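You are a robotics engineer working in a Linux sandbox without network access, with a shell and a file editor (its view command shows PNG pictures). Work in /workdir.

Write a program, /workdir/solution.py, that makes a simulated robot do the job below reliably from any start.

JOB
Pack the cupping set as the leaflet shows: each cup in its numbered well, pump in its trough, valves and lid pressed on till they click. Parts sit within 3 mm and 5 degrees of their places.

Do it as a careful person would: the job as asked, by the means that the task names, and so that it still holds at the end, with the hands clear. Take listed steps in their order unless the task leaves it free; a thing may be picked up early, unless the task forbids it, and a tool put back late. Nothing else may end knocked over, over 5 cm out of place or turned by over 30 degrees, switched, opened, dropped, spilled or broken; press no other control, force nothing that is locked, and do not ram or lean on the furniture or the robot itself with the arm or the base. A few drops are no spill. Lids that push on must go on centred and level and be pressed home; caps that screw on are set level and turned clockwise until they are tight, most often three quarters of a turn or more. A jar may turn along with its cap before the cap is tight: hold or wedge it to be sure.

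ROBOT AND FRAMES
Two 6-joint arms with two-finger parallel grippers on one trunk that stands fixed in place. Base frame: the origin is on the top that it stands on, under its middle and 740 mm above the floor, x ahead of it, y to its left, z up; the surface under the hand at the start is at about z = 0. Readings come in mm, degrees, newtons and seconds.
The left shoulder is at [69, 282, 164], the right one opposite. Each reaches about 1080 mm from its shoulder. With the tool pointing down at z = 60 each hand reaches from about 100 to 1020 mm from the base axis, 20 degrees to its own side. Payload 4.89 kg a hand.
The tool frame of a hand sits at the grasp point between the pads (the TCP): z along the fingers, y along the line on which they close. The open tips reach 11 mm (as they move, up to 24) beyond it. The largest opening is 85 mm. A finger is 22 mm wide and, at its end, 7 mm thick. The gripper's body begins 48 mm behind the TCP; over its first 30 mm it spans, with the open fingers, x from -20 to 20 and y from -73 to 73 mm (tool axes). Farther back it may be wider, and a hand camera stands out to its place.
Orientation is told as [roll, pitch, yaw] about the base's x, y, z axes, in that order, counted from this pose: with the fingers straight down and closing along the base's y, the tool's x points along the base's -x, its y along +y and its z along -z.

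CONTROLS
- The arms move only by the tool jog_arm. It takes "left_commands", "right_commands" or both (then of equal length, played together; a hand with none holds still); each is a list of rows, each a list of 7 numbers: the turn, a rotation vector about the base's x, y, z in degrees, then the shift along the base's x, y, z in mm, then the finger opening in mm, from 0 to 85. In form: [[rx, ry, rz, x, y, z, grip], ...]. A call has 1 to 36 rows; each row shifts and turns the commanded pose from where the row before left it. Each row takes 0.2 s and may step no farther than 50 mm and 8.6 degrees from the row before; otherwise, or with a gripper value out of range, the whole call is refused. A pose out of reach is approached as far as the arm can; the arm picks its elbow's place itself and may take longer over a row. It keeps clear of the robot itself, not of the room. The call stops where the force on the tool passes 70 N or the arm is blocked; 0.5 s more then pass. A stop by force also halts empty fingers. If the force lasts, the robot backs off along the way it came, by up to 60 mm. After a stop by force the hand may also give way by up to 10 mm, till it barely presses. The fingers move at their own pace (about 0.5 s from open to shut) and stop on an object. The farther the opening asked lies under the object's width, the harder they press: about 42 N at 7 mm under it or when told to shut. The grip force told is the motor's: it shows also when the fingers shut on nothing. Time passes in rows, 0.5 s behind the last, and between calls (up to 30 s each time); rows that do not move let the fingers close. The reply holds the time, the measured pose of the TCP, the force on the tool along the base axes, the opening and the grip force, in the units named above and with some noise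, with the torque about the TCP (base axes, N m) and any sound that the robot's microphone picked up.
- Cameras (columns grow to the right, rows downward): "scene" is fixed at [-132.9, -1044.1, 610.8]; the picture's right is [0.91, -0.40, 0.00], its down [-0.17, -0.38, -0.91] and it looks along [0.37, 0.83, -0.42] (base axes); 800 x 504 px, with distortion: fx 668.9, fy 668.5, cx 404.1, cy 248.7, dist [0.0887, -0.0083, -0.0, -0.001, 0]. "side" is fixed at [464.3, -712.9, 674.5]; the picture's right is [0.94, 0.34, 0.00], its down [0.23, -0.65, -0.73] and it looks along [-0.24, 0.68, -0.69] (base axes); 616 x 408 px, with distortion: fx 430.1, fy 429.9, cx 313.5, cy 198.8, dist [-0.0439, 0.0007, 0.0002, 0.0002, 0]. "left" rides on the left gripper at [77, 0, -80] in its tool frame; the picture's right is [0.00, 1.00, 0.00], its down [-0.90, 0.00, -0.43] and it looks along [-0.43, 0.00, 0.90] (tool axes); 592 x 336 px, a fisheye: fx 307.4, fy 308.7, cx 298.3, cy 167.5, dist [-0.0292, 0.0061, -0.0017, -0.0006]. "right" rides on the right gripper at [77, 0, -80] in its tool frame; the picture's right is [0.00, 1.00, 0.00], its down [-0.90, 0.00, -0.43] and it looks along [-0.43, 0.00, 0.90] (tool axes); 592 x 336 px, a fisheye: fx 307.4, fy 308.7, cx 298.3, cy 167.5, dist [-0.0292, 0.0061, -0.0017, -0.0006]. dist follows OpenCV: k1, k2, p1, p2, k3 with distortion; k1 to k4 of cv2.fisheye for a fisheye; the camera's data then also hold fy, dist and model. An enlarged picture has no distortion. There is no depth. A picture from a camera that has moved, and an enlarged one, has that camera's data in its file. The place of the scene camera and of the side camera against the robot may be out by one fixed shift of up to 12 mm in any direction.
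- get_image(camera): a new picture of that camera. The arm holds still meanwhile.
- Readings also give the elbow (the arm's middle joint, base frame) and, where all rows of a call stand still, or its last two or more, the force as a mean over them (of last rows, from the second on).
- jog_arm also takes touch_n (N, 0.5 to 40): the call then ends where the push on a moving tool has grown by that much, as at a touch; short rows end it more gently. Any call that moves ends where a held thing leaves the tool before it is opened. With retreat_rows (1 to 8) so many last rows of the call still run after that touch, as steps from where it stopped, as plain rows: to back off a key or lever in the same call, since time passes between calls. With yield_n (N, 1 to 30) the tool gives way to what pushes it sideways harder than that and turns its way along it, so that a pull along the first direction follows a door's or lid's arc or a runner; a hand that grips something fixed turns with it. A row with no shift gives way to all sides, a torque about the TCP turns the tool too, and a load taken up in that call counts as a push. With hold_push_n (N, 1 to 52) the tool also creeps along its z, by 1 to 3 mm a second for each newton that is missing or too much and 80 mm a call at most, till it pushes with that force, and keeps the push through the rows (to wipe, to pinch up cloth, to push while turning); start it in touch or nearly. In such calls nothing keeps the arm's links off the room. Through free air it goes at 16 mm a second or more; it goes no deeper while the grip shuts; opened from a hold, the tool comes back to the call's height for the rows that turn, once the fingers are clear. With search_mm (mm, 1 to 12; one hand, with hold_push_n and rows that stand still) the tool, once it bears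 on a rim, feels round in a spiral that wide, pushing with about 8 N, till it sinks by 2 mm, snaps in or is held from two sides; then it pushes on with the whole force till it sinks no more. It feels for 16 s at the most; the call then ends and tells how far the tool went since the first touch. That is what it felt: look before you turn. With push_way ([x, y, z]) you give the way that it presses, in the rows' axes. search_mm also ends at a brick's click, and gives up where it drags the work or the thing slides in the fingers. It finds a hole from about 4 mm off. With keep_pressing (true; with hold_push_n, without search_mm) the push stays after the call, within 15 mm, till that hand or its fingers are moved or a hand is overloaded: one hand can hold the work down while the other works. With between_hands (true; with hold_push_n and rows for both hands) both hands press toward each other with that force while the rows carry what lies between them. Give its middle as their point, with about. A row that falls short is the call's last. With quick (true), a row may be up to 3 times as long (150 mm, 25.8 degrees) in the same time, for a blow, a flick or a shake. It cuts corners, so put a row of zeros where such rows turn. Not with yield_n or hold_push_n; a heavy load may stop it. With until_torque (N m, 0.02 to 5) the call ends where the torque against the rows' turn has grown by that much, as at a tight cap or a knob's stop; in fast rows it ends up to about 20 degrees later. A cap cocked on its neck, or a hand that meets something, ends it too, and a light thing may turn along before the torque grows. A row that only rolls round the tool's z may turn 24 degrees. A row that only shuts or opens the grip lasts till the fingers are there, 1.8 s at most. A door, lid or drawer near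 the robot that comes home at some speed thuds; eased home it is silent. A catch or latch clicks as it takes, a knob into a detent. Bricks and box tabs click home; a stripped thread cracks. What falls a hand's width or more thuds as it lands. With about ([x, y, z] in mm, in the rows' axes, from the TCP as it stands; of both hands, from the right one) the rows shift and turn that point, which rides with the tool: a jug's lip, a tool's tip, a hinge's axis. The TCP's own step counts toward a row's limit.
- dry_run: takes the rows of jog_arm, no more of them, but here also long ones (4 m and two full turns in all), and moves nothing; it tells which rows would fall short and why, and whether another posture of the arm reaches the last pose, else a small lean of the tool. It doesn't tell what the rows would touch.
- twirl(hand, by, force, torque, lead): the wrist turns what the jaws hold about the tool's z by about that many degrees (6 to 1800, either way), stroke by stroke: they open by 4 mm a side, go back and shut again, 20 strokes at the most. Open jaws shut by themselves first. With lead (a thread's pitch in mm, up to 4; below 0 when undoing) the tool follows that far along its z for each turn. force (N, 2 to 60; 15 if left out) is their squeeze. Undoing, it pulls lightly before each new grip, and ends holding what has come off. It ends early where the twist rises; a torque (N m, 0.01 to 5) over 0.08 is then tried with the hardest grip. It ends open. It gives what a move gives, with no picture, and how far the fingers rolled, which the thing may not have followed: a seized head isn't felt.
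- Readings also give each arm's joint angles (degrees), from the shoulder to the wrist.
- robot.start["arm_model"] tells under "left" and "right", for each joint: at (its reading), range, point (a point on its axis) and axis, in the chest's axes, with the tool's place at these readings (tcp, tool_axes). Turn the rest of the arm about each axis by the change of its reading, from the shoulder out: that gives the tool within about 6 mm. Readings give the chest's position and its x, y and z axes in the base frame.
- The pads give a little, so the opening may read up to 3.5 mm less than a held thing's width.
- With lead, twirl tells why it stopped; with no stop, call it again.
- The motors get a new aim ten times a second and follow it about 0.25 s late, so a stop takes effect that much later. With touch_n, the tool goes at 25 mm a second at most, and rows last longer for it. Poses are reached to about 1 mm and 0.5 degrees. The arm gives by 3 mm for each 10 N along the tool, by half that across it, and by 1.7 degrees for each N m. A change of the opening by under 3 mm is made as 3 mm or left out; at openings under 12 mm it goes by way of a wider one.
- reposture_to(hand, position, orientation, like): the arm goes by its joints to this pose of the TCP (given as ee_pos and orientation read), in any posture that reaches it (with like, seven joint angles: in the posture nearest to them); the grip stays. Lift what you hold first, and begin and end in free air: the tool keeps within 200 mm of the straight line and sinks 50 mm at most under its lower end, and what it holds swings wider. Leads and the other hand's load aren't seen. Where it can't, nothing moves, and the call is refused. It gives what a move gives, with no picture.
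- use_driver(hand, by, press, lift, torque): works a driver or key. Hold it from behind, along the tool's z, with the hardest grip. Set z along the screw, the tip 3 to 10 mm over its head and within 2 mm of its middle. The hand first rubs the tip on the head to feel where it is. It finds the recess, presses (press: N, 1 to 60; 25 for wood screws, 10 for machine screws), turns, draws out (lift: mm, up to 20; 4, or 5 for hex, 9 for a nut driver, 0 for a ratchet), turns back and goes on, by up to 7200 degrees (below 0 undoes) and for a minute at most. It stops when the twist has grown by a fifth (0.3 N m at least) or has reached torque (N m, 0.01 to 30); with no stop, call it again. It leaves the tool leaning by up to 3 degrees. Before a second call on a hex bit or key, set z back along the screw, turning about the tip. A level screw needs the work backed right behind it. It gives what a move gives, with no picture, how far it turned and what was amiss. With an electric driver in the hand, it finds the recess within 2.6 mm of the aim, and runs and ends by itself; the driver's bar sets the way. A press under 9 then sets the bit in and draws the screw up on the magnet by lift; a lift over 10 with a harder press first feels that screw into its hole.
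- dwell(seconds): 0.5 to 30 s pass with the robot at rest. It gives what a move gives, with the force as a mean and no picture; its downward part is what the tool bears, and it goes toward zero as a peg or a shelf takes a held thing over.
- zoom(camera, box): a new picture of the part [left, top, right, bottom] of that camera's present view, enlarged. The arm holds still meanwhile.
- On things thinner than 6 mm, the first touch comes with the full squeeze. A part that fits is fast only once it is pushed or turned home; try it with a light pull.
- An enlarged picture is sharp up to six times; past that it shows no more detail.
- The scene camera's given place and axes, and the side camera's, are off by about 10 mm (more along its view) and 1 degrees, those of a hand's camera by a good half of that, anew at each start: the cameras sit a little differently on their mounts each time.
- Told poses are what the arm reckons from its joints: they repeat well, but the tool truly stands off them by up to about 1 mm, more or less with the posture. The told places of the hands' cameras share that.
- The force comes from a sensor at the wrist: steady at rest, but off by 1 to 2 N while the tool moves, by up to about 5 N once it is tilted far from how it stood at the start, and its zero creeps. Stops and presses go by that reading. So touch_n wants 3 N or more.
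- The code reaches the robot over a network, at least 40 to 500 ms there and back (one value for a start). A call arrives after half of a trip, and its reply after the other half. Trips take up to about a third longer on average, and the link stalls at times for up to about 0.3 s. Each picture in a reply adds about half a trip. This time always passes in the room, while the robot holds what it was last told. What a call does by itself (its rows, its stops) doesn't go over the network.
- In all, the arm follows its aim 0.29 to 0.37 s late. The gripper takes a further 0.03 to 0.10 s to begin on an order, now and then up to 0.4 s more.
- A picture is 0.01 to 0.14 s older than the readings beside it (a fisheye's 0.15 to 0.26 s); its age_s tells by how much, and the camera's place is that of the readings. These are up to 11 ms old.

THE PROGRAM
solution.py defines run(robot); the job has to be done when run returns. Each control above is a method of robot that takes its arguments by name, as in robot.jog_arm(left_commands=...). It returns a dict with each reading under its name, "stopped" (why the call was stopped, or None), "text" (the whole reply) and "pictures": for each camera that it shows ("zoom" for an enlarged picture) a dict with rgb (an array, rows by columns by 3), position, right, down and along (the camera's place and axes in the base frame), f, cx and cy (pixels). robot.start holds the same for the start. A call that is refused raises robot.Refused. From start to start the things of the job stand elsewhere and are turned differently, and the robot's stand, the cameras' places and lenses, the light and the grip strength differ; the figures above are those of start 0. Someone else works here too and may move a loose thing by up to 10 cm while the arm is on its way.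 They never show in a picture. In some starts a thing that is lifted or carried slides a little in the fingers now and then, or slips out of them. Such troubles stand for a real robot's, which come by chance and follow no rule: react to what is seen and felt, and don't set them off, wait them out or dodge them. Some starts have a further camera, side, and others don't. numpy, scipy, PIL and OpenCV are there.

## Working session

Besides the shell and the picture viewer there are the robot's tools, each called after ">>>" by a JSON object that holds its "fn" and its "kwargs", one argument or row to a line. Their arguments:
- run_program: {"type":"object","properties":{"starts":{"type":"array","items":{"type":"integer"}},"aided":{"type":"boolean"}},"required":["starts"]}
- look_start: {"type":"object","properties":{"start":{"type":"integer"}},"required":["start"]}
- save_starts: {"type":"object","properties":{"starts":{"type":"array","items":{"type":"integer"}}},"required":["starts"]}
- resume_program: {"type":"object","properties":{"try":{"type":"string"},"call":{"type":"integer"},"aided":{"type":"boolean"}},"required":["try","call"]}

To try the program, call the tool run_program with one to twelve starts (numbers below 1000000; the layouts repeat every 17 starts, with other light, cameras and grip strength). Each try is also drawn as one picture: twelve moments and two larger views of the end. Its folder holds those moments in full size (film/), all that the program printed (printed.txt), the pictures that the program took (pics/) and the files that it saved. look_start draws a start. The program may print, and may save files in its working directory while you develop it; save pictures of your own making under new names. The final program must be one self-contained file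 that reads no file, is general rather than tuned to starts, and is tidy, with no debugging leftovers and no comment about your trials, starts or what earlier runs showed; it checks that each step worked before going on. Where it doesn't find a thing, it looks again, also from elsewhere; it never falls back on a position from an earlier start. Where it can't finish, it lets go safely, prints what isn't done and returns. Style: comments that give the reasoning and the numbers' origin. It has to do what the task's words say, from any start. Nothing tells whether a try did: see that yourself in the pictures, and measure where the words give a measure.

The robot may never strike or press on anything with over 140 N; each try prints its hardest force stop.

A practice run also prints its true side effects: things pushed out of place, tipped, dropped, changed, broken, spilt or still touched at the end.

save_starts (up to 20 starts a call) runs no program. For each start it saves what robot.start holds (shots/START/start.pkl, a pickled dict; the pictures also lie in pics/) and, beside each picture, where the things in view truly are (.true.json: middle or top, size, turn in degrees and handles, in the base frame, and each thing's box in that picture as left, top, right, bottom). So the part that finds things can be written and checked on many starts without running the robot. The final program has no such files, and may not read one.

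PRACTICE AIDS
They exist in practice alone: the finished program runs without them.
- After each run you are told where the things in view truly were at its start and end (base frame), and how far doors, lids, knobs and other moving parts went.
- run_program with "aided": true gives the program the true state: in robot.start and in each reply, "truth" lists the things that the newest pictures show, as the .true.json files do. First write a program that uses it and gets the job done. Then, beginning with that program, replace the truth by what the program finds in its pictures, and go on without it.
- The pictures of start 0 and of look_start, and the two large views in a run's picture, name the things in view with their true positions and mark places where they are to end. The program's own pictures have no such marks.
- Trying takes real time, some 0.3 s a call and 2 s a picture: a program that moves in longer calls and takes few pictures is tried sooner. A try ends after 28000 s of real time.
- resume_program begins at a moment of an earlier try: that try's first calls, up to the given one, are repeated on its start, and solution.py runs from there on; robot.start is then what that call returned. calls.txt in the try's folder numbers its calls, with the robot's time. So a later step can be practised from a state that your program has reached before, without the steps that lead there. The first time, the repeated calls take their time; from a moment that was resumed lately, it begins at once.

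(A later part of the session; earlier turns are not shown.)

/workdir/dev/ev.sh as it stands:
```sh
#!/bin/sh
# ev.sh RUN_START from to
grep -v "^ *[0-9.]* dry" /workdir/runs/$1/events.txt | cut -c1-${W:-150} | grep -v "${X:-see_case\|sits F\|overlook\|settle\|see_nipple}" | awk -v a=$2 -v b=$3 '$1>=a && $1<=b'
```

```bash
cd /workdir && wc -l src/*.py && dev/ev.sh 035_start18 80 200; echo ------; dev/ev.sh 035_start36 80 160
```

```text
  376 src/a_geometry.py
  195 src/b_vision.py
  176 src/c_finding.py
  202 src/d_arm.py
  114 src/e_grips.py
  600 src/f_job.py
 1663 total
  87.7    calibrate_camera [1.96, -4.67, -0.9, -0.38, -1.15, -0.04] [258.1  97.5   0.  -30.2   0. ] err [ 0.1 -0.5 -0. ] yaw -30.2/-30 tilt 0.0/0
  99.6    park right [ 429.4 -215.1  949.6] [24.3, -11.5, 0.0, 58.1, 136.6, 114.2, 0.1]
 108.0    see_loose l(419,399) p(183,371)
 123.7 pic 14 #98 pack/pick [190.8 216.  140.8 -87.5  47.9]
 123.7    see_loose p(183,371) l(419,399)
 132.4 pic 15 #101 grasp/reach_round [186.3 307.2  58.2 -87.   47.9]
 137.0    reach_round s0.00 err [-1.  -0.2 -0.6] yaw -87.0/-87 tilt 0.3/0 tool [184.7 338.   29.8 -87.   47.7]
 140.1    grasp pump open 27.5 held [ 9.5 -0.  35.4]
 142.6    feel_to touch z 13.7
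 151.0 pic 16 #113 pack/pick [191.1 217.1 139.6 -87.   47.8]
 151.0    see_loose p(184,342) l(419,399)
 159.4 pic 17 #116 grasp/reach_round [186.  308.   58.2 -87.   47.7]
 164.1    reach_round s0.00 err [-0.6  0.2 -0.6] yaw -87.3/-87 tilt 0.4/0 tool [184.5 339.4  29.6 -87.4  47.6]
 167.1    grasp pump open 27.5 held [-10.1   0.   12.8]
 173.1 pic 18 #124 pack/insert [213.4  77.3 225.4 -30.5  48.4]
 173.1 >>> Setback: the pump has shifted too far in the fingers.
 173.1 >>> Setback: the left hand has no room to set the pump down.
 173.1 >>> Setback: the left hand has no room to set the pump down.
 173.1 >>> Setback: the left hand has no room to set the pump down.
 173.1 >>> Setback: the left hand has no room to set the pump down.
 173.1 >>> Setback: the left hand has no room to set the pump down.
 173.1 >>> Not finished: the pump failed again and again. Still to pack: pump.
 181.5    feel_to touch z 46.6
 195.6    park left [429.8 215.  950.6] [24.2, -11.4, 0.0, 57.7, 136.2, 114.1, -0.1]
------
  81.2    park right [ 429.7 -214.8  950.2] [24.5, -11.3, 0.0, 57.9, 136.5, 114.5, 0.1]
  88.7    see_loose l(408,445) p(274,465)
 100.6 pic 14 #90 pack/pick [256.7 565.3 146.7  99.6  33.1]
 100.6    see_loose p(275,465) l(408,445)
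 107.1 pic 15 #93 grasp/reach_round [265.4 514.1  65.7 100.1  33.1]
 110.7    reach_round s0.00 err [-0.6 -0.2 -0.7] yaw 100.0/100 tilt 0.1/0 tool [269.1 494.6  35.4 100.   32.9]
 113.2    grasp pump open 27.5 held [15.   0.  31.6]
 121.6 pic 16 #105 pack/pick [255.1 573.1 145.3 100.1  33.1]
 121.6    see_loose p(269,495) l(408,445)
 128.1 pic 17 #108 grasp/reach_round [264.6 521.5  65.5 100.1  33.1]
 131.6    reach_round s0.00 err [ 0.3  0.3 -0.3] yaw 100.3/100 tilt 0.1/0 tool [267.8 502.4  35.8 100.3  32.9]
 134.1    grasp pump open 27.5 held [-3.3  0.  20. ]
 139.7 pic 18 #116 pack/insert [312.9  83.6 228.1  21.6  33.1]
 139.7 >>> Setback: the pump has shifted too far in the fingers.
 139.7 >>> Setback: the left hand has no room to set the pump down.
 139.7 >>> Setback: the left hand has no room to set the pump down.
 139.7 >>> Setback: the left hand has no room to set the pump down.
 139.7 >>> Setback: the left hand has no room to set the pump down.
 139.7 >>> Setback: the left hand has no room to set the pump down.
 139.7 >>> Not finished: the pump failed again and again. Still to pack: pump.
 144.9    feel_to touch z 110.9
 156.1    park left [430.  214.6 950. ] [24.3, -11.4, 0.0, 58.0, 136.6, 114.2, 0.1]
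```

```bash
cd /workdir && cat src/f_job.py
```

```text
# ---------------------------------------------------------------- the job

class Unfinished(Exception):
    """The job cannot go on."""


# The leaflet's steps in their order, each with its parts' seats in the case's frame.
Seat = namedtuple("Seat", "name part pose")
STEPS = [[Seat(cup.name, cup, level((x, y, WELL_FLOOR))) for cup, (x, y, _) in zip(CUPS, WELLS)],
         [Seat(f"valve {number}", VALVE, level((x, y, WELL_FLOOR + VALVE_SEAT)))
          for number, (x, y, _) in enumerate(WELLS, 1)],
         [Seat("pump", PUMP, level(PUMP_SEAT))],
         [Seat("lid", LID, level((0, 0, INSERT_TOP)))]]


def resting_height(part):
    """Where a loose part's underside is expected, and give or take how much. The lid lies on rails."""
    return (10, 6) if part is LID else (TRAY_FLOOR, 1.0 if part is VALVE else 2.0)


def underside(thing):
    return apply(thing.pose, thing.part.points)[:, 2].min()


class Packer:
    """The right arm packs the cups and valves, the left one the pump and the lid, where they can."""

    def __init__(self, robot):
        self.left, self.right = Arm(robot, "left"), Arm(robot, "right")
        self.arm = self.right   # the one at work
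        self.case = None        # its pose, as last seen
        self.case_known = False
        self.tray = (0.6, [])   # the best support so far for the cups' tray, and its rim
        self.packed = []        # the seats that are filled
        self.loose = []         # the things seen lying about
        self.vacated = []       # the things as they stood when they were taken up
        self.hemmed_in = set()  # the parts for which no grip was found
        self.begun = None       # the seat that was last worked at
        self.upset = False      # whether something may have fallen

    def pack_all(self):
        for arm in (self.left, self.right):
            if not any(self.attempt(arm, self.calibrate_camera) for _ in range(2)):
                raise Unfinished(f"the {arm.name} camera cannot be calibrated on the case")
        for waiting in STEPS:
            near, far = (self.right, self.left) if waiting[0].part in ROUND else (self.left, self.right)
            # The order within a step is free: a part that fails waits until the others are out of its way.
            for arm in (near, near, far, near, far):
                waiting = [seat for seat in waiting if not self.attempt(arm, self.pack, seat)]
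            if waiting:
                raise Unfinished(f"the {waiting[0].name} failed again and again")

    def attempt(self, arm, task, *arguments):
        """Tries a task up to three times, but not again if the arm has no room. Returns whether it worked."""
        for _ in range(3):
            try:
                self.empty_hand()
                self.hand_over(arm)
                if not self.case_known:
                    self.find_case()
                task(*arguments)
                return True
            except Mishap as mishap:
                print(f"Setback: {mishap}.")
                self.upset = True
                if isinstance(mishap, NoRoom):
                    break
        return False

    def empty_hand(self):
        if self.upset:
            self.arm.rise_to(220)
        if self.arm.load:
            self.put_back()

    def park(self, arm):
        """Stretched up and turned inward, an arm has its shoulder and its hand out of the other's way."""
        arm.rise_to(240)
        arm.travel(arm.ready)
        arm.travel(frame((430, 215 * arm.side, 950), tool_axes(0, -90)), grip=85)

    def hand_over(self, arm):
        if arm is not self.arm:
            self.park(self.arm)
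            self.arm = arm
            arm.travel(arm.ready)

    def leave(self):
        """Ends with the hands empty and clear. A load with nowhere to go is lowered until it rests."""
        arm = self.arm
        with contextlib.suppress(Mishap, arm.robot.Refused):
            self.empty_hand()
        with contextlib.suppress(Mishap, arm.robot.Refused):
            if arm.load:
                arm.feel_to(shifted(arm.aim, -UP * arm.aim[2, 3]))
                self.let_go()
            self.park(arm)

    # ---- looking

    def contents(self):
        return [Thing(part, self.case @ pose) for _, part, pose in self.packed]

    def fixtures(self):
        return [Thing(CASE, self.case)] + self.contents() + self.tray[1]

    def others(self, thing):
        """The loose things without this one, and without its like that were taken to be in its place."""
        return [other for other in self.loose if other.part.tint != thing.part.tint or not overlap(other, thing)]

    def overlook(self, spot, height, yaw):
        """A picture of a spot on the table from above, with the hand turned as near to yaw as it can."""
        arm = self.arm
        ahead = 0.36 * (height + 80) - 77  # the free part of the picture is centred 20 degrees ahead
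        out = np.r_[spot - arm.foot, 0]    # near the arm's foot, a lean keeps the wrist farther out
        lean = np.degrees(np.arcsin(np.clip((arm.NEAREST + 45 - length(out)) / (height + WRIST), 0, 0.6)))
        pivot = frame((*spot, 0), turn(lean * np.cross(UP, unit(out))))
        arm.rise_to(160)
        for change in (0, 45, -45, 90, -90, 135, -135, 180):
            pose = pivot @ level(UP * height, yaw + change) @ frame((-ahead, 0, 0), DOWN)
            if length(arm.outward(pose)) > arm.NEAREST + 15 and pose[0, 3] < 520 and arm.reaches(pose):
                arm.grip = arm.grip if arm.load else 85.0
                arm.move(pose)
                return arm.look().past(arm.carried())
        raise NoRoom("a spot cannot be looked at")

    def sweep(self, spots, height, yaws):
        """Pictures of those spots that the arm can look at, from one side after the other."""
        for yaw, spot in itertools.product(yaws, spots):
            with contextlib.suppress(NoRoom):
                yield self.overlook(spot, height, yaw * self.arm.side)

    def find_case(self):
        last = [] if self.case is None else [self.case[:2, 3]]
        for view in self.sweep(last + [(310, y) for y in (80, -80, 240, -260, 420)], 330, (-90, 90, 0)):
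            for _, (_, pose) in find_all(view, [CASE], 0, 0.5 if self.arm.mount.any() else 10):
                self.case, self.case_known = level((*pose[:2, 3], 0), heading(pose[:2, 0])), True
                return
        raise Unfinished("the case is nowhere to be seen")

    def lose_case(self, reason):
        """The next attempt looks for it, once the hand is empty and does not block the view."""
        self.case_known = False
        raise Mishap(reason)

    def calibrate_camera(self):
        """The cameras sit up to 10 mm off their told places, and the wells leave only 1 mm of play."""
        arm = self.arm
        views, poses = [], []
        square = heading(self.case[:2, 0])
        nearest = square + 90 * round((arm.twist(arm.aim)[0] - square) / 90)
        for quarter, height in ((0, 270), (0, 170), (1, 170), (2, 270), (2, 170), (3, 200)):
            view = self.overlook(self.case[:2, 3], height, nearest + 90 * quarter)
            support, pose = home_in(view, CASE, self.case, slack=25, rise=10)
            if support < 0.6:
                self.lose_case("the case is not where it was")
            views.append(view)
            poses.append(pose)
        mount, case, support = calibrate(views, poses)
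        if support < 0.6:
            self.lose_case("the views of the case do not agree")
        arm.mount, self.case = mount, case

    def see_case(self, view):
        """Brings the case's pose up to date. It bears out over 0.7 of its edges, but only from 0.4
        up behind the pump or through the lid; so a weak fit is also held against other poses."""
        whole = view.past(self.arm.carried())
        view = whole.past(self.contents())
        spread = [3, 3, 0.2, 0.03, 0.03, 1.5]
        support, pose = fit([view], CASE, self.case, spread)
        if support < 0.75:
            guess = slide(view, CASE, self.case, 15)[1]
            near = fit([view], CASE, guess, spread, fit([view], CASE, guess, spread, reach=6)[1])
            far = [(share - 0.15, found.pose) for share, found in find_all(whole, [CASE], 0, 0.5)]
            support, pose = best([(support, pose), near] + far)
        veiled = len(self.packed) >= len(STEPS[0] + STEPS[1])
        if support < (0.33 if veiled else 0.55) or length((pose - self.case)[:3, 3]) > 25:
            self.lose_case("the case is not where it was")
        self.case = level((*pose[:2, 3], 0), heading(pose[:2, 0]))

    def see_tray(self, view):
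        for support, tray in find_all(view.past([Thing(CASE, self.case)]), [TRAY], 0, 0.5):
            if view.share_shown(tray) > 0.7:  # three corners tell its length from its width
                self.tray = best([self.tray, (support, [Thing(RIM, tray.pose)])])

    def see_loose(self, view, part):
        """Notes the loose things of a part's tray that a view shows, and forgets those that are gone."""
        view = view.past(self.contents())
        fallen = [thing.part for thing in self.loose if is_lying(thing)] + [part] * self.upset
        for kinds in (CUPS, [VALVE]) if part in ROUND else ([PUMP], [LID]):
            floor, rise = resting_height(kinds[0])
            found = find_all(view.past([Thing(CASE, self.case)]), kinds, floor, rise, fallen)
            seen = [thing for _, thing in found if not self.in_case(thing)]
            if part in fallen and part in kinds:  # it may have fallen onto the case
                cups = [packed for packed in self.contents() if packed.part in CUPS and part in ROUND]
                seen += [thing for _, thing in find_all(view, [part], INSERT_TOP, 3 * rise, fallen)
                         if self.in_case(thing) and not any(overlap(thing, cup) for cup in cups)]
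            self.loose = seen + [old for old in self.loose if old.part not in kinds or not (
                view.share_shown(old) > 0.9 or any(overlap(old, new) for new in seen))]

    def study(self, thing):
        """Measures a doubtful find from three sides. Returns it, or None if it is not there after all."""
        part, middle = thing.part, middle_of(thing)
        views = list(self.sweep([middle[:2]], 190, (-120, 0, 120)))
        if len(views) < 2:
            return thing
        for view in views:
            self.see_loose(view, part)
        near = [other for other in self.loose if other.part is part and length(middle_of(other) - middle) < 40]
        views = [view.past(self.fixtures()) for view in views]
        support, found = best(triangulate(views, guess) for guess in [thing] + near[:1])
        self.loose = self.others(thing)
        if support < BORNE_OUT:
            return None
        self.loose = self.others(found) + [found]
        return found

    def is_astray(self, thing):
        return tilt(thing.pose) > 8 or self.in_case(thing)

    def in_case(self, thing):
        return (np.abs(apply(inverse(self.case), middle_of(thing))[:2]) < LIP_INSIDE).all()

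    def see_load(self, view):
        """Measures how the part sits in the fingers: it may have slid down between them, or swung."""
        part, held = self.arm.load
        expected, across = view.tool @ held, view.tool[:3, 1]
        ahead = unit(np.cross(across, UP))
        axes = np.column_stack([ahead, across, np.cross(ahead, across)])
        # Too little of a valve shows to tell much more than its height, but it is too light to swing.
        spread = [0.4, 0.2, 2, 0.2, 0.2, 0.2] if part is VALVE else [2, 0.2, 3, 0.2, 3, 0.2]
        support, pose = fit([view], part, expected, spread, axes=axes)
        if support < (0.4 if part is VALVE else 0.6):
            guesses = [nudged(expected, np.array([0, 0, -sag, 0, swing, 0]), axes) for sag in (0, 3, 6, 9, 12)
                       for swing in ([0] if part is VALVE else (0, -5, 5, -10, 10))]
            guesses.sort(key=lambda guess: -slide(view, part, guess, 0)[0])
            other = best(fit([view], part, guess, spread, axes=axes) for guess in guesses[:4])
            if other[0] > support + 0.1:
                support, pose = other
        if support > 0.4:
            self.arm.load = Thing(part, inverse(view.tool) @ pose)
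        elif support < 0.3 and part is not VALVE:
            raise Mishap(f"the {part.name} has shifted too far in the fingers")

    def see_nipple(self, view, seat):
        """A cup has play in its well, so a valve is aimed at the cup itself, if that shows. Returns its offset."""
        _, cup, pose = STEPS[0][STEPS[1].index(seat)]
        view = view.past([Thing(CASE, self.case)] + self.arm.carried())
        support, seen = fit([view], cup, self.case @ pose, [1.5, 1.5, 0.1, 0.05, 0.05, 1])
        return (seen - self.case @ pose)[:3, 3] * [1, 1, 0] if support > 0.35 else np.zeros(3)

    def sits(self, seat, views):
        """Whether the views show the part within 3 mm and 5 degrees of its seat."""
        self.see_case(views[-1].past([Thing(seat.part, self.case @ seat.pose)]))
        views = [view.past(self.fixtures() if seat.part in CUPS else []) for view in views]
        expected = self.case @ seat.pose
        spread = [2, 2, 4, 2, 3, 2] if len(views) > 1 else [2, 2, 0.7, 1, 1, 2]
        support, pose = fit(views, seat.part, expected, spread, axes=expected[:3, :3])
        slant = tilt(pose) if seat.part in ROUND else length(turn_vector(pose @ inverse(expected)))
        if seat.part is PUMP and tilt(pose) > 2.5:  # with its handle on the rim, it leans by 4 degrees
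            return False
        # The edges of an empty seat bear out up to 0.4 of an outline, and a cup's is faint on white.
        shown = support > (0.47 if seat.part in CUPS else 0.6)
        return shown and length((pose - expected)[:3, 3]) < 3 and slant < 5

    # ---- picking

    def search(self, part):
        """Looks over the part's tray, then all around for where it may have fallen, at last from near."""
        side = -1 if part in ROUND else 1
        tray = [(320, y * side) for y in (300, 110, 500)]
        around = tray + [(320, y * side) for y in (-80, -270)]
        near = [(x, y * side) for y in range(600, -400, -150) for x in (220, 420)]
        for spots, height, yaws in ((tray, 330, [-90]), (around, 330, [90, 180, 0]), (near, 200, [-90, 90])):
            for view in self.sweep(spots, height, yaws):
                if part in ROUND:
                    self.see_tray(view)
                self.see_loose(view, part)
                if any(thing.part is part for thing in self.loose):
                    return
            self.upset = True
        raise Unfinished(f"no {part.name} is to be seen")

    def seat_places(self, seat):
        """The poses in which a part may be set into its seat, each with an extra cost."""
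        return [(0, self.case @ seat.pose @ spin) for spin in symmetries(seat.part)]

    def spare_places(self, part, loose):
        """Places known to be flat and free: where such parts stood, for the pump amid the emptied tray."""
< truncated lines 292-318 >
...thers(thing)
        options = []
        for cost, grip in grips(thing, lifted):
            turned = [spin @ grip for spin in spins(thing)]
            costs = [approach_cost(arm, thing, g, obstacles) for g in turned]
            if min(costs) < np.inf:
                for there, _ in self.rank_places(part, grip, places, obstacles)[:1]:
                    options += [(cost + here + there, g) for here, g in zip(costs, turned) if here < np.inf]
        for _, grip in sorted(options, key=first)[:200]:
            tool = pose @ grip
            if arm.reaches(drawn_back(tool, APPROACH), shifted(tool, -UP * 2), shifted(tool, UP * APPROACH)):
                return grip
        return None

    def plan_grip(self, thing, seat):
        """A grip, and what to do with it if it cannot serve for the seat; or None if there is none."""
        part, others = thing.part, self.others(thing)
        if not is_lying(thing):
            grip = self.choose_grip(thing, self.seat_places(seat))
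            if grip is not None:
                return grip, None
        if part is PUMP or is_lying(thing):  # it can be set down elsewhere, in a better pose
            if not self.vacated:
                self.vacated.append(Thing(part, level((*middle_of(thing)[:2], underside(thing)))))
            places = [(cost, pose) for cost, pose in self.spare_places(part, others)
                      if part is not PUMP or length((pose - thing.pose)[:3, 3]) > 30]
            grip = self.choose_grip(thing, places)
            if grip is not None:
                return grip, self.put_back
        if part is PUMP and not self.is_astray(thing):  # beside the arm's foot, only one end may be in reach
            for shift in np.outer((30, -30, 45, -45, 70, -70), thing.pose[:3, 0] * [1, 1, 0]):
                moved = Thing(part, shifted(thing.pose, shift))
                if gap(apply(moved.pose, part.points), self.fixtures() + others) > 3:
                    grip = self.choose_grip(thing, [(0, moved.pose)], lifted=False)
                    if grip is not None and self.choose_grip(moved, self.seat_places(seat)) is not None:
                        return grip, functools.partial(self.drag, shift)
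        return None

    def plan_pick(self, seat):
        """The thing to take next, the grip, and any detour with it; or None if it has to be sought anew."""
        part = seat.part
        if not any(thing.part is part for thing in self.loose):
            self.search(part)
        things = [thing for thing in self.loose if thing.part is part]
        things.sort(key=lambda thing: (self.is_astray(thing), length(middle_of(thing) - self.case[:3, 3])))
        for thing in things:
            doubtful = self.upset or self.is_astray(thing) or part in self.hemmed_in
            if doubtful and (thing := self.study(thing)) is None:
                return None
            if plan := self.plan_grip(thing, seat):
                return thing, *plan
        self.hemmed_in.add(part)
        raise NoRoom(f"the {self.arm.name} hand has no room to grip the {part.name}")

    def confirm(self, thing, grip, view):
        """It, or a neighbour, may have been moved while the hand was on its way. If the plan still
        holds, returns the thing as it is seen now, and the tool's pose on it."""
        part = thing.part
        self.see_loose(view, part)
        if len(self.others(thing)) == len(self.loose):  # glare may hide it from a search, but not from a fit
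            support, pose = fit([view], part, thing.pose, resting_spread(thing, 3, 1))
            if support > 0.35:
                self.loose.append(Thing(part, pose))
        for seen in (new for new in self.loose if new.part is part):
            turns = [seen.pose @ spin @ grip for spin in spins(seen)]
            tool = min(turns, key=lambda tool: length(turn_vector(tool @ inverse(view.tool))))
            if (length(middle_of(seen) - middle_of(thing)) < 8 and length(turn_vector(tool @ inverse(view.tool))) < 10
                    and clearance(tool, self.arm.grip, self.fixtures() + self.others(seen)) > 0):
                return seen, tool
        return None

    def pick(self, seat):
        """Takes up a part for the seat. One that has fallen over is first stood up."""
        arm, part = self.arm, seat.part
        for _ in range(8):
            if not (plan := self.plan_pick(seat)):
                continue
            thing, grip, detour = plan
            arm.rise_to(140)
            arm.travel(drawn_back(thing.pose @ grip, APPROACH), handling_of(part, grip).wide)
            view = arm.look(middle_of(thing))
            self.loose = self.others(thing)
            if found := (thing, thing.pose @ grip) if self.is_astray(thing) else self.confirm(thing, grip, view):
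                self.loose = self.others(found[0])
                self.grasp(*found, view)
                if detour is None:
                    return
                detour()
        raise NoRoom(f"the {arm.name} hand cannot get hold of the {part.name}")

    def reach_round(self, thing, tool, far_view):
        """Brings the open fingers down round the thing. Returns its pose and the tool's, as then known."""
        arm, (part, seen) = self.arm, thing
        grip = inverse(seen) @ tool
        # A last look from just over its top: it must still be there, and two views tell its height.
        over = apply(seen, part.points)[:, 2].max() + 14 - apply(tool, UP * fingertip(part.width))[2]
        if arm.feel_to(drawn_back(tool, over)):
            raise Mishap(f"the fingers met something above the {part.name}")
        arm.jog(arm.still(2))
        views = [far_view, arm.look(middle_of(thing), 2.5 * part.radius)]
        spread = resting_spread(thing, 3, resting_height(part)[1])
        spread[5] = 2 if len(spins(thing)) < 3 else 0.01  # an upright round part shows no yaw
        if fit(views[1:], part, seen, spread)[0] < BORNE_OUT:
            raise Mishap(f"the {part.name} is no longer under the fingers")
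        pose = fit(views, part, seen, spread)[1]
        arm.move(drawn_back(pose @ grip, over))
        # A finger may come down on a tray's rim; all but a valve can still be gripped from there.
        if arm.feel_to(pose @ grip) and (arm.pose - pose @ grip)[2, 3] > (3 if part is VALVE else 7):
            raise Mishap(f"the fingers met something on their way down to the {part.name}")
        if part is VALVE and arm.feel_to(shifted(arm.aim, -UP * 12), step=3):
            # It is too small for the pictures to tell whether it stands on the tray or on the table.
            floor = apply(arm.pose, np.vstack(finger_points(arm.opening)))[:, 2].min()
            change = floor - underside(Thing(part, pose))
            if abs(change) > 2.5:
                spread[2] = 0.3
                pose = fit(views, part, shifted(pose, UP * change), spread, pose)[1]
            arm.move(shifted(arm.aim, UP * 4), pose @ grip, step=4)
        return pose, pose @ grip

    def grasp(self, thing, tool, far_view):
        arm, part = self.arm, thing.part
        pose, tool = self.reach_round(thing, tool, far_view)
        handling = handling_of(part, inverse(pose) @ tool)
        arm.jog(arm.still(1))
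        off = inverse(arm.pose) @ tool
        arm.set_grip(handling.shut)
        if abs(arm.opening - handling.span) > 3.5:
            arm.set_grip(handling.wide)
            raise Mishap(f"the fingers did not close on the {part.name}")
        # The pads centre and square the part; along them it stays as it stood.
        along = frame(off[:3, 3] * [1, 0, 1], turn(turn_vector(off) * [0, 1, 0]))
        arm.load = Thing(part, along @ inverse(tool) @ pose)
        if not self.is_astray(thing):
            self.vacated.append(Thing(part, pose))

    def drag(self, shift):
        """Slides the load over the table, until it is there or meets something."""
        arm = self.arm
        arm.feel_to(shifted(arm.aim, shift), step=5)
        self.loose += arm.carried()
        self.let_go()

    # ---- placing

    def holding(self, pose, height=0.0):
        """The tool pose that puts the load at a pose, or that high above it."""
        return shifted(pose, UP * height) @ inverse(self.arm.load.pose)

    def lift(self):
        arm, (load,) = self.arm, self.arm.carried()
        arm.rise_to(arm.aim[2, 3] + arm.handling().lift - underside(load))
        if load.part is LID and arm.aim[0, 3] > 380:  # it needs 153 mm to turn, which the leaflet does not leave
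            arm.travel(shifted(arm.aim, [380 - arm.aim[0, 3], 0, 0]))

    def carry(self, places):
        """Takes the load to above the place at which the hand has the most room, and returns that."""
        arm, (part, held) = self.arm, self.arm.load
        self.lift()
        for _, pose in self.rank_places(part, inverse(held), places, self.fixtures() + self.loose):
            above = self.holding(pose, HANDLING[part].lift - underside(Thing(part, pose)))
            if arm.reaches(above, self.holding(pose)):
                arm.move(above)
                return pose
        raise NoRoom(f"the {arm.name} hand has no room to set the {part.name} down")

    def let_go(self):
        """Opens the fingers, and draws them straight up until they are clear of the part."""
        arm = self.arm
        opening, arm.load = arm.handling().free, None
        arm.set_grip(opening)
        arm.rise_to(arm.aim[2, 3] + 45)

    def put_back(self):
        arm, part = self.arm, self.arm.load.part
        pose = self.carry(self.spare_places(part, self.loose))
        if arm.feel_to(self.holding(pose, 20)) or arm.feel_to(self.holding(pose, -8), step=3):
            arm.move(shifted(arm.aim, UP * 2))
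        self.let_go()
        self.loose.append(Thing(part, pose))
        arm.rise_to(160)

    def aim_at(self, seat, place):
        """From just over the seat, measures the load in the fingers and the seat. Returns the seat's pose."""
        arm, part = self.arm, seat.part
        hover = self.holding(self.case @ place, HANDLING[part].hover)
        if part is VALVE:  # it would hide the nipple, if it were not held back from the camera's side
            hover = shifted(hover, -18 * unit(hover[:3, 0] * [1, 1, 0]))
        if arm.feel_to(hover):
            raise Mishap(f"the {part.name} met something on its way down")
        arm.jog(arm.still(1))
        view = arm.look(apply(self.case @ place, UP * 15), 50) if part is VALVE else arm.look()
        self.see_load(view)
        if part is VALVE:
            return shifted(self.case @ place, self.see_nipple(view, seat))
        self.see_case(view)
        return self.case @ place

    def insert(self, seat):
        """Lowers the load into its seat. Returns the pose at which it went in."""
        arm, part = self.arm, seat.part
        handling = HANDLING[part]
        place = inverse(self.case) @ self.carry(self.seat_places(seat))
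        view = arm.look()
        self.see_load(view)
        self.see_case(view)
        arm.move(self.holding(self.case @ place, 104 - place[2, 3]))  # fast only while it is above all else
        # After a miss it is measured again; if it misses once more, the places around are tried.
        for x, y in ((0, 0), (0, 0), (1.5, 0), (-1.5, 0), (0, 1.5), (0, -1.5), (3, 0), (-3, 0)):
            target = self.aim_at(seat, place)
            ahead = unit(arm.aim[:3, 0] * [1, 1, 0])
            aimed = shifted(target, x * ahead + y * np.cross(UP, ahead))
            # It goes down until it rests, unless the fingers would come down on the case before that.
            stop = next((height for height in range(handling.drop) if clearance(
                self.holding(aimed, height), handling.free, self.fixtures()) > 1.5), handling.drop)
            arm.settle(self.holding(aimed, handling.depth + 6), arm.load.pose[:3, 3], 0.3 if part is LID else 0.7)
            arm.sounds = ""
            arm.feel_to(shifted(arm.aim, UP * ((stop or -6) - handling.depth - 6)), step=3)
            if (arm.pose @ arm.load.pose - target)[2, 3] < handling.play and not (part is PUMP and self.swung()):
                return target
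            arm.rise_to(arm.aim[2, 3] + 8)
        raise Mishap(f"the {part.name} does not go in")

    def swung(self):
        """If the pump's handle catches on the rim, the pump turns in the fingers and no touch is felt."""
        before = self.arm.load.pose
        self.see_load(self.arm.look())
        return length(turn_vector(self.arm.load.pose @ inverse(before))) > 1.5

    def press_home(self, part, pose):
        """Presses on the middle of the top with shut fingertips. Catches take up to 45 N."""
        arm = self.arm
        top = apply(pose, UP * part.points[:, 2].max()) + UP * fingertip(0)
        tool = frame(top, tool_axes(arm.twist(arm.aim)[0]))
        if length(arm.outward(tool)) < arm.NEAREST:
            tool = frame(top + (UP + arm.aim[:3, 2]) * -fingertip(0), arm.aim[:3, :3])
        arm.travel(shifted(tool, UP * 18), grip=0)
        arm.jog(arm.still(2))
        if not arm.feel_to(shifted(tool, -UP * 6), step=3):
            raise Mishap(f"the {part.name} is not under the fingers")
        arm.press((22, 32, 42, 51))
        if not arm.clicked():
            raise Mishap(f"the {part.name} does not click")

    def inspect(self, seat):
        """Whether the part sits in its seat, looking from up to three sides.

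        A touch or a click has told the height of the other parts; the pump's takes two views.
        """
        needed, views = 2 if seat.part is PUMP else 1, []
        yaws = self.arm.side * self.arm.twist(self.arm.aim)[0] + np.array([0, 180, 90])
        for view in self.sweep([(self.case @ seat.pose)[:2, 3]], 260 if seat.part is LID else 170, yaws):
            views.append(view)
            if len(views) >= needed and self.sits(seat, views[-needed:]):
                return True
        return False

    def pack(self, seat):
        arm, part = self.arm, seat.part
        if self.begun is seat and self.inspect(seat):  # an earlier try has left it in its place
            pose = self.case @ seat.pose
        else:
            self.pick(seat)
            self.begun, arm.sounds = seat, ""
            pose = self.insert(seat)
            self.let_go()
        if part in (VALVE, LID):
            self.press_home(part, pose)
        if not self.inspect(seat):
            raise Mishap(f"the {seat.name} does not sit in its place")
        self.packed.append(seat)
        self.loose = [thing for thing in self.loose if thing.part is not part or part is VALVE]
        self.upset = False


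def run(robot):
    packer = Packer(robot)
    try:
        packer.pack_all()
        print("The cupping set is packed.")
    except (Unfinished, Mishap, robot.Refused) as reason:
        missing = [seat.name for seats in STEPS for seat in seats if seat not in packer.packed]
        print(f"Not finished: {reason}. Still to pack: {', '.join(missing)}.")
    packer.leave()
```

```bash
cd /workdir && sed -n 288,322p src/f_job.py; cat src/e_grips.py
```

```text
        return [(0, self.case @ seat.pose @ spin) for spin in symmetries(seat.part)]

    def spare_places(self, part, loose):
        """Places known to be flat and free: where such parts stood, for the pump amid the emptied tray."""
        if part is LID:
            return [(0, pose @ spin) for other, pose in self.vacated if other is LID for spin in symmetries(LID)]
        spots = [pose[:3, 3] for other, pose in self.vacated if other in ROUND]
        if part is PUMP:
            return [(0, shifted(stance, np.mean(spots, axis=0))) for stance in stances(PUMP)[::5] if spots]
        spots = [spot for spot in spots if all(
            length((middle_of(other) - spot)[:2]) > part.radius + other.part.radius for other in loose)]
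        places = [(0, level(spot, yaw)) for spot in spots for yaw in range(0, 360, 30)]
        # A fallen part that cannot be stood up at once is laid down so that the next grip can do it.
        for spot, yaw in itertools.product(spots, range(0, 360, 60)):
            laid = Thing(part, shifted(lying(part, yaw), spot))
            cost = min(approach_cost(self.arm, laid, grip, self.fixtures() + loose) for _, grip in grips(laid)[:2])
            places.append((100 + cost, laid.pose))
        return [place for place in places if place[0] < np.inf]

    def rank_places(self, part, grip, places, obstacles):
        """The places at which the hand has room with this grip, as (cost, pose), the best first."""
        handling = handling_of(part, grip)
        tools = [shifted(pose, UP * (handling.drop + 1)) @ grip for _, pose in places]
        costs = [(extra + awkwardness(self.arm, tool, handling.free, obstacles), pose)
                 for (extra, pose), tool in zip(places, tools)]
        return sorted((entry for entry in costs if entry[0] < np.inf), key=first)

    def choose_grip(self, thing, places, lifted=True):
        """The grip, in the thing's frame, with the most room both where it lies and where it is to go."""
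        arm, (part, pose) = self.arm, thing
        obstacles = self.fixtures() + self.others(thing)
        options = []
        for cost, grip in grips(thing, lifted):
            turned = [spin @ grip for spin in spins(thing)]
            costs = [approach_cost(arm, thing, g, obstacles) for g in turned]


# ---------------------------------------------------------------- ways of holding

# tips:  the height in the part's frame to which the pads' lowest corner comes
# span:  its width between the pads
# wide, shut, free: openings to come down over it, to grip it (7 mm under is the full grip), to let go
# depth: how far it sinks from the rim of its place to its seat
# drop:  how far over its seat it may be let go, so that the fingers stay off the case
# play:  how far over its seat it may stop and yet be in; on the rim it stops at depth
# hover: its height over the seat for the last look, which has to show the place under it
# lift:  its height over the table on the way; the packed valves reach 84, and the pump may swing down
Handling = namedtuple("Handling", "tips span wide shut free depth drop play hover lift")
HANDLING = {cup: Handling(22, cup.width, cup.width + 16, cup.width - 8, cup.width + 6, 20, 9, 13, 34, 120)
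            for cup in CUPS}
HANDLING[VALVE] = Handling(2.5, VALVE.width, 31, 8.5, 27, 8, 0, 5, 36, 120)
HANDLING[PUMP] = Handling(-8, PUMP.width, 37, 18, 35, 9, 6, 7.5, 26, 195)
HANDLING[LID] = Handling(70, LID.width, 40, 0, 40, 8, 0, 5, 18, 120)
BY_ITS_ENDS = HANDLING[VALVE]._replace(span=VALVE_HEIGHT, wide=36, shut=18, free=32)
HALF_PAD = 11.0
APPROACH = 110.0  # the height over its grip from which the hand looks at a thing and comes down


def handling_of(part, grip):
    """grip is the tool's pose in the part's frame; only a fallen valve is ever taken along its z."""
    return BY_ITS_ENDS if part is VALVE and abs(grip[2, 1]) > 0.7 else HANDLING[part]


def symmetries(part):
    """The turns about its z that leave a part looking the same."""
    step = 360 if part is PUMP else 180 if part is LID else 15
    return [level((0, 0, 0), yaw) for yaw in range(0, 360, step)]


def spins(thing):
    """The turns about its z by which one grip on a resting thing gives others as good."""
    return [np.eye(4)] if is_lying(thing) else symmetries(thing.part)


def upright_grips(part):
    """A lean takes the wrist away from the arm's own foot, or the hand away from a neighbour."""
    for pitch in (0, -10, 10, -20, 20, 30, 40):
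        axes = tool_axes(0, pitch)
        sine = axes[0, 2]  # a leaning pad reaches deepest with one corner, so that goes near the middle
        yield 0.15 * abs(pitch), (16 * sine, 0, HANDLING[part].tips + HALF_PAD * abs(sine)), axes


def lying_grips(part):
    """Leaning 35 to 55 degrees over a fallen part's top, the hand can stand it up; else only turn it."""
    # The pads' lower corner stays 2.5 mm off the floor, and lies well up the straight part of the wall.
    corner = np.array([min(part.width / 2 - 2.5, 12), 0, 10 if part is VALVE else 28])
    for yaw, pitch in ((0, -35), (180, 55), (0, -60), (180, 70), (0, -80), (180, 110), (180, 130)):
        axes = tool_axes(yaw, pitch)
        yield 0, corner - HALF_PAD * axes[:, 0] * np.sign(axes[0, 0]), axes
    if part is VALVE:  # one that has rolled against a wall can still be taken by its ends
        for yaw, pitch, aside in itertools.product((90, -90), (0, -20, 20), (0, -6, 6)):
            axes = turn([0, -90, 0]) @ tool_axes(yaw, pitch)
            yield 50 + abs(aside), (corner[0] - HALF_PAD * abs(axes[0, 0]), aside, VALVE_HEIGHT / 2), axes


def pump_grips(lifted):
    """The hand may lean along the barrel and roll about it. Lifted 20 mm off its balance, the pump swings."""
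    for yaw, pitch, roll, along in itertools.product((0, 180), (0, -12, 12, -25, 25, -33, 33, 40, 48),
                                                     range(-15, 16, 5), (0, -8, 8) if lifted else (-20, 30, 48)):
        axes, rolled = tool_axes(yaw, pitch), turn([roll, 0, 0])
        # A roll lowers one finger's back, 24.5 mm from the axis, and that must stay over the case's insert.
        depth = min(-HANDLING[PUMP].tips, (10.5 - 24.5 * abs(rolled[2, 1])) / rolled[2, 2])
        tips = HALF_PAD * axes[:, 0] * np.sign(round(axes[2, 0], 3)) - UP * depth
        barrel = np.outer(np.arange(-40, 40), [1, 0, 0])
        x, _, z = ((barrel - tips) @ axes).T
        borne = barrel[(np.abs(x) < HALF_PAD) & (z < 0), 0].mean()  # the middle of where the pads touch
        cost = 0.15 * abs(pitch) + 0.4 * abs(roll) + abs(along) / 8
        yield cost, rolled @ tips + [PUMP_BALANCE + along - borne, 0, 0], rolled @ axes


def grips(thing, lifted=True):
    """Tool poses in the thing's frame, each with a cost for straying from the upright, centred grip."""
    part = thing.part
    if part is PUMP:
        styles = pump_grips(lifted)
    else:
        styles = lying_grips(part) if is_lying(thing) else upright_grips(part)
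    return [(cost, frame(tips - axes[:, 2] * fingertip(handling_of(part, axes).span), axes))
            for cost, tips, axes in styles]


def drawn_back(tool, rise):
    """The tool drawn back along its fingers until it is that much higher."""
    return shifted(tool, tool[:3, 2] * rise / tool[2, 2])


def awkwardness(arm, tool, opening, obstacles):
    """The cost of a tool pose among obstacles; infinite where the hand or the arm has no room."""
    radial, yaw = length(arm.outward(tool)), arm.twist(tool)[0]
    wound = abs(yaw - arm.bearing(tool))  # the last joint ends at 175, and corrections need some of that
    leaflet = intrusion(tool)
    if radial < arm.NEAREST or wound > 165 or leaflet > LEAFLET_LEEWAY:
        return np.inf
    # The lid's rails are 14 mm high; the wrist's joints are 60 mm in radius and must pass over a cup.
    if apply(tool, HAND_BULK)[:, 2].min() < 20 or arm.wrist_height(tool) < 140:
        return np.inf
    room = clearance(tool, opening, obstacles)
    if room < 0.5:
        return np.inf
    strain = max(0, 280 - radial) + max(0, wound - 145) + max(0, leaflet + 20)
    return 30 / room + 0.2 * strain + 0.01 * abs(yaw - arm.twist(arm.aim)[0])


def approach_cost(arm, thing, grip, obstacles):
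    """The cost of taking a thing with that grip; the hand comes to it along its fingers."""
    tool = thing.pose @ grip
    if intrusion(drawn_back(tool, APPROACH)) > LEAFLET_LEEWAY:
        return np.inf
    return awkwardness(arm, tool, handling_of(thing.part, grip).wide, obstacles)
```

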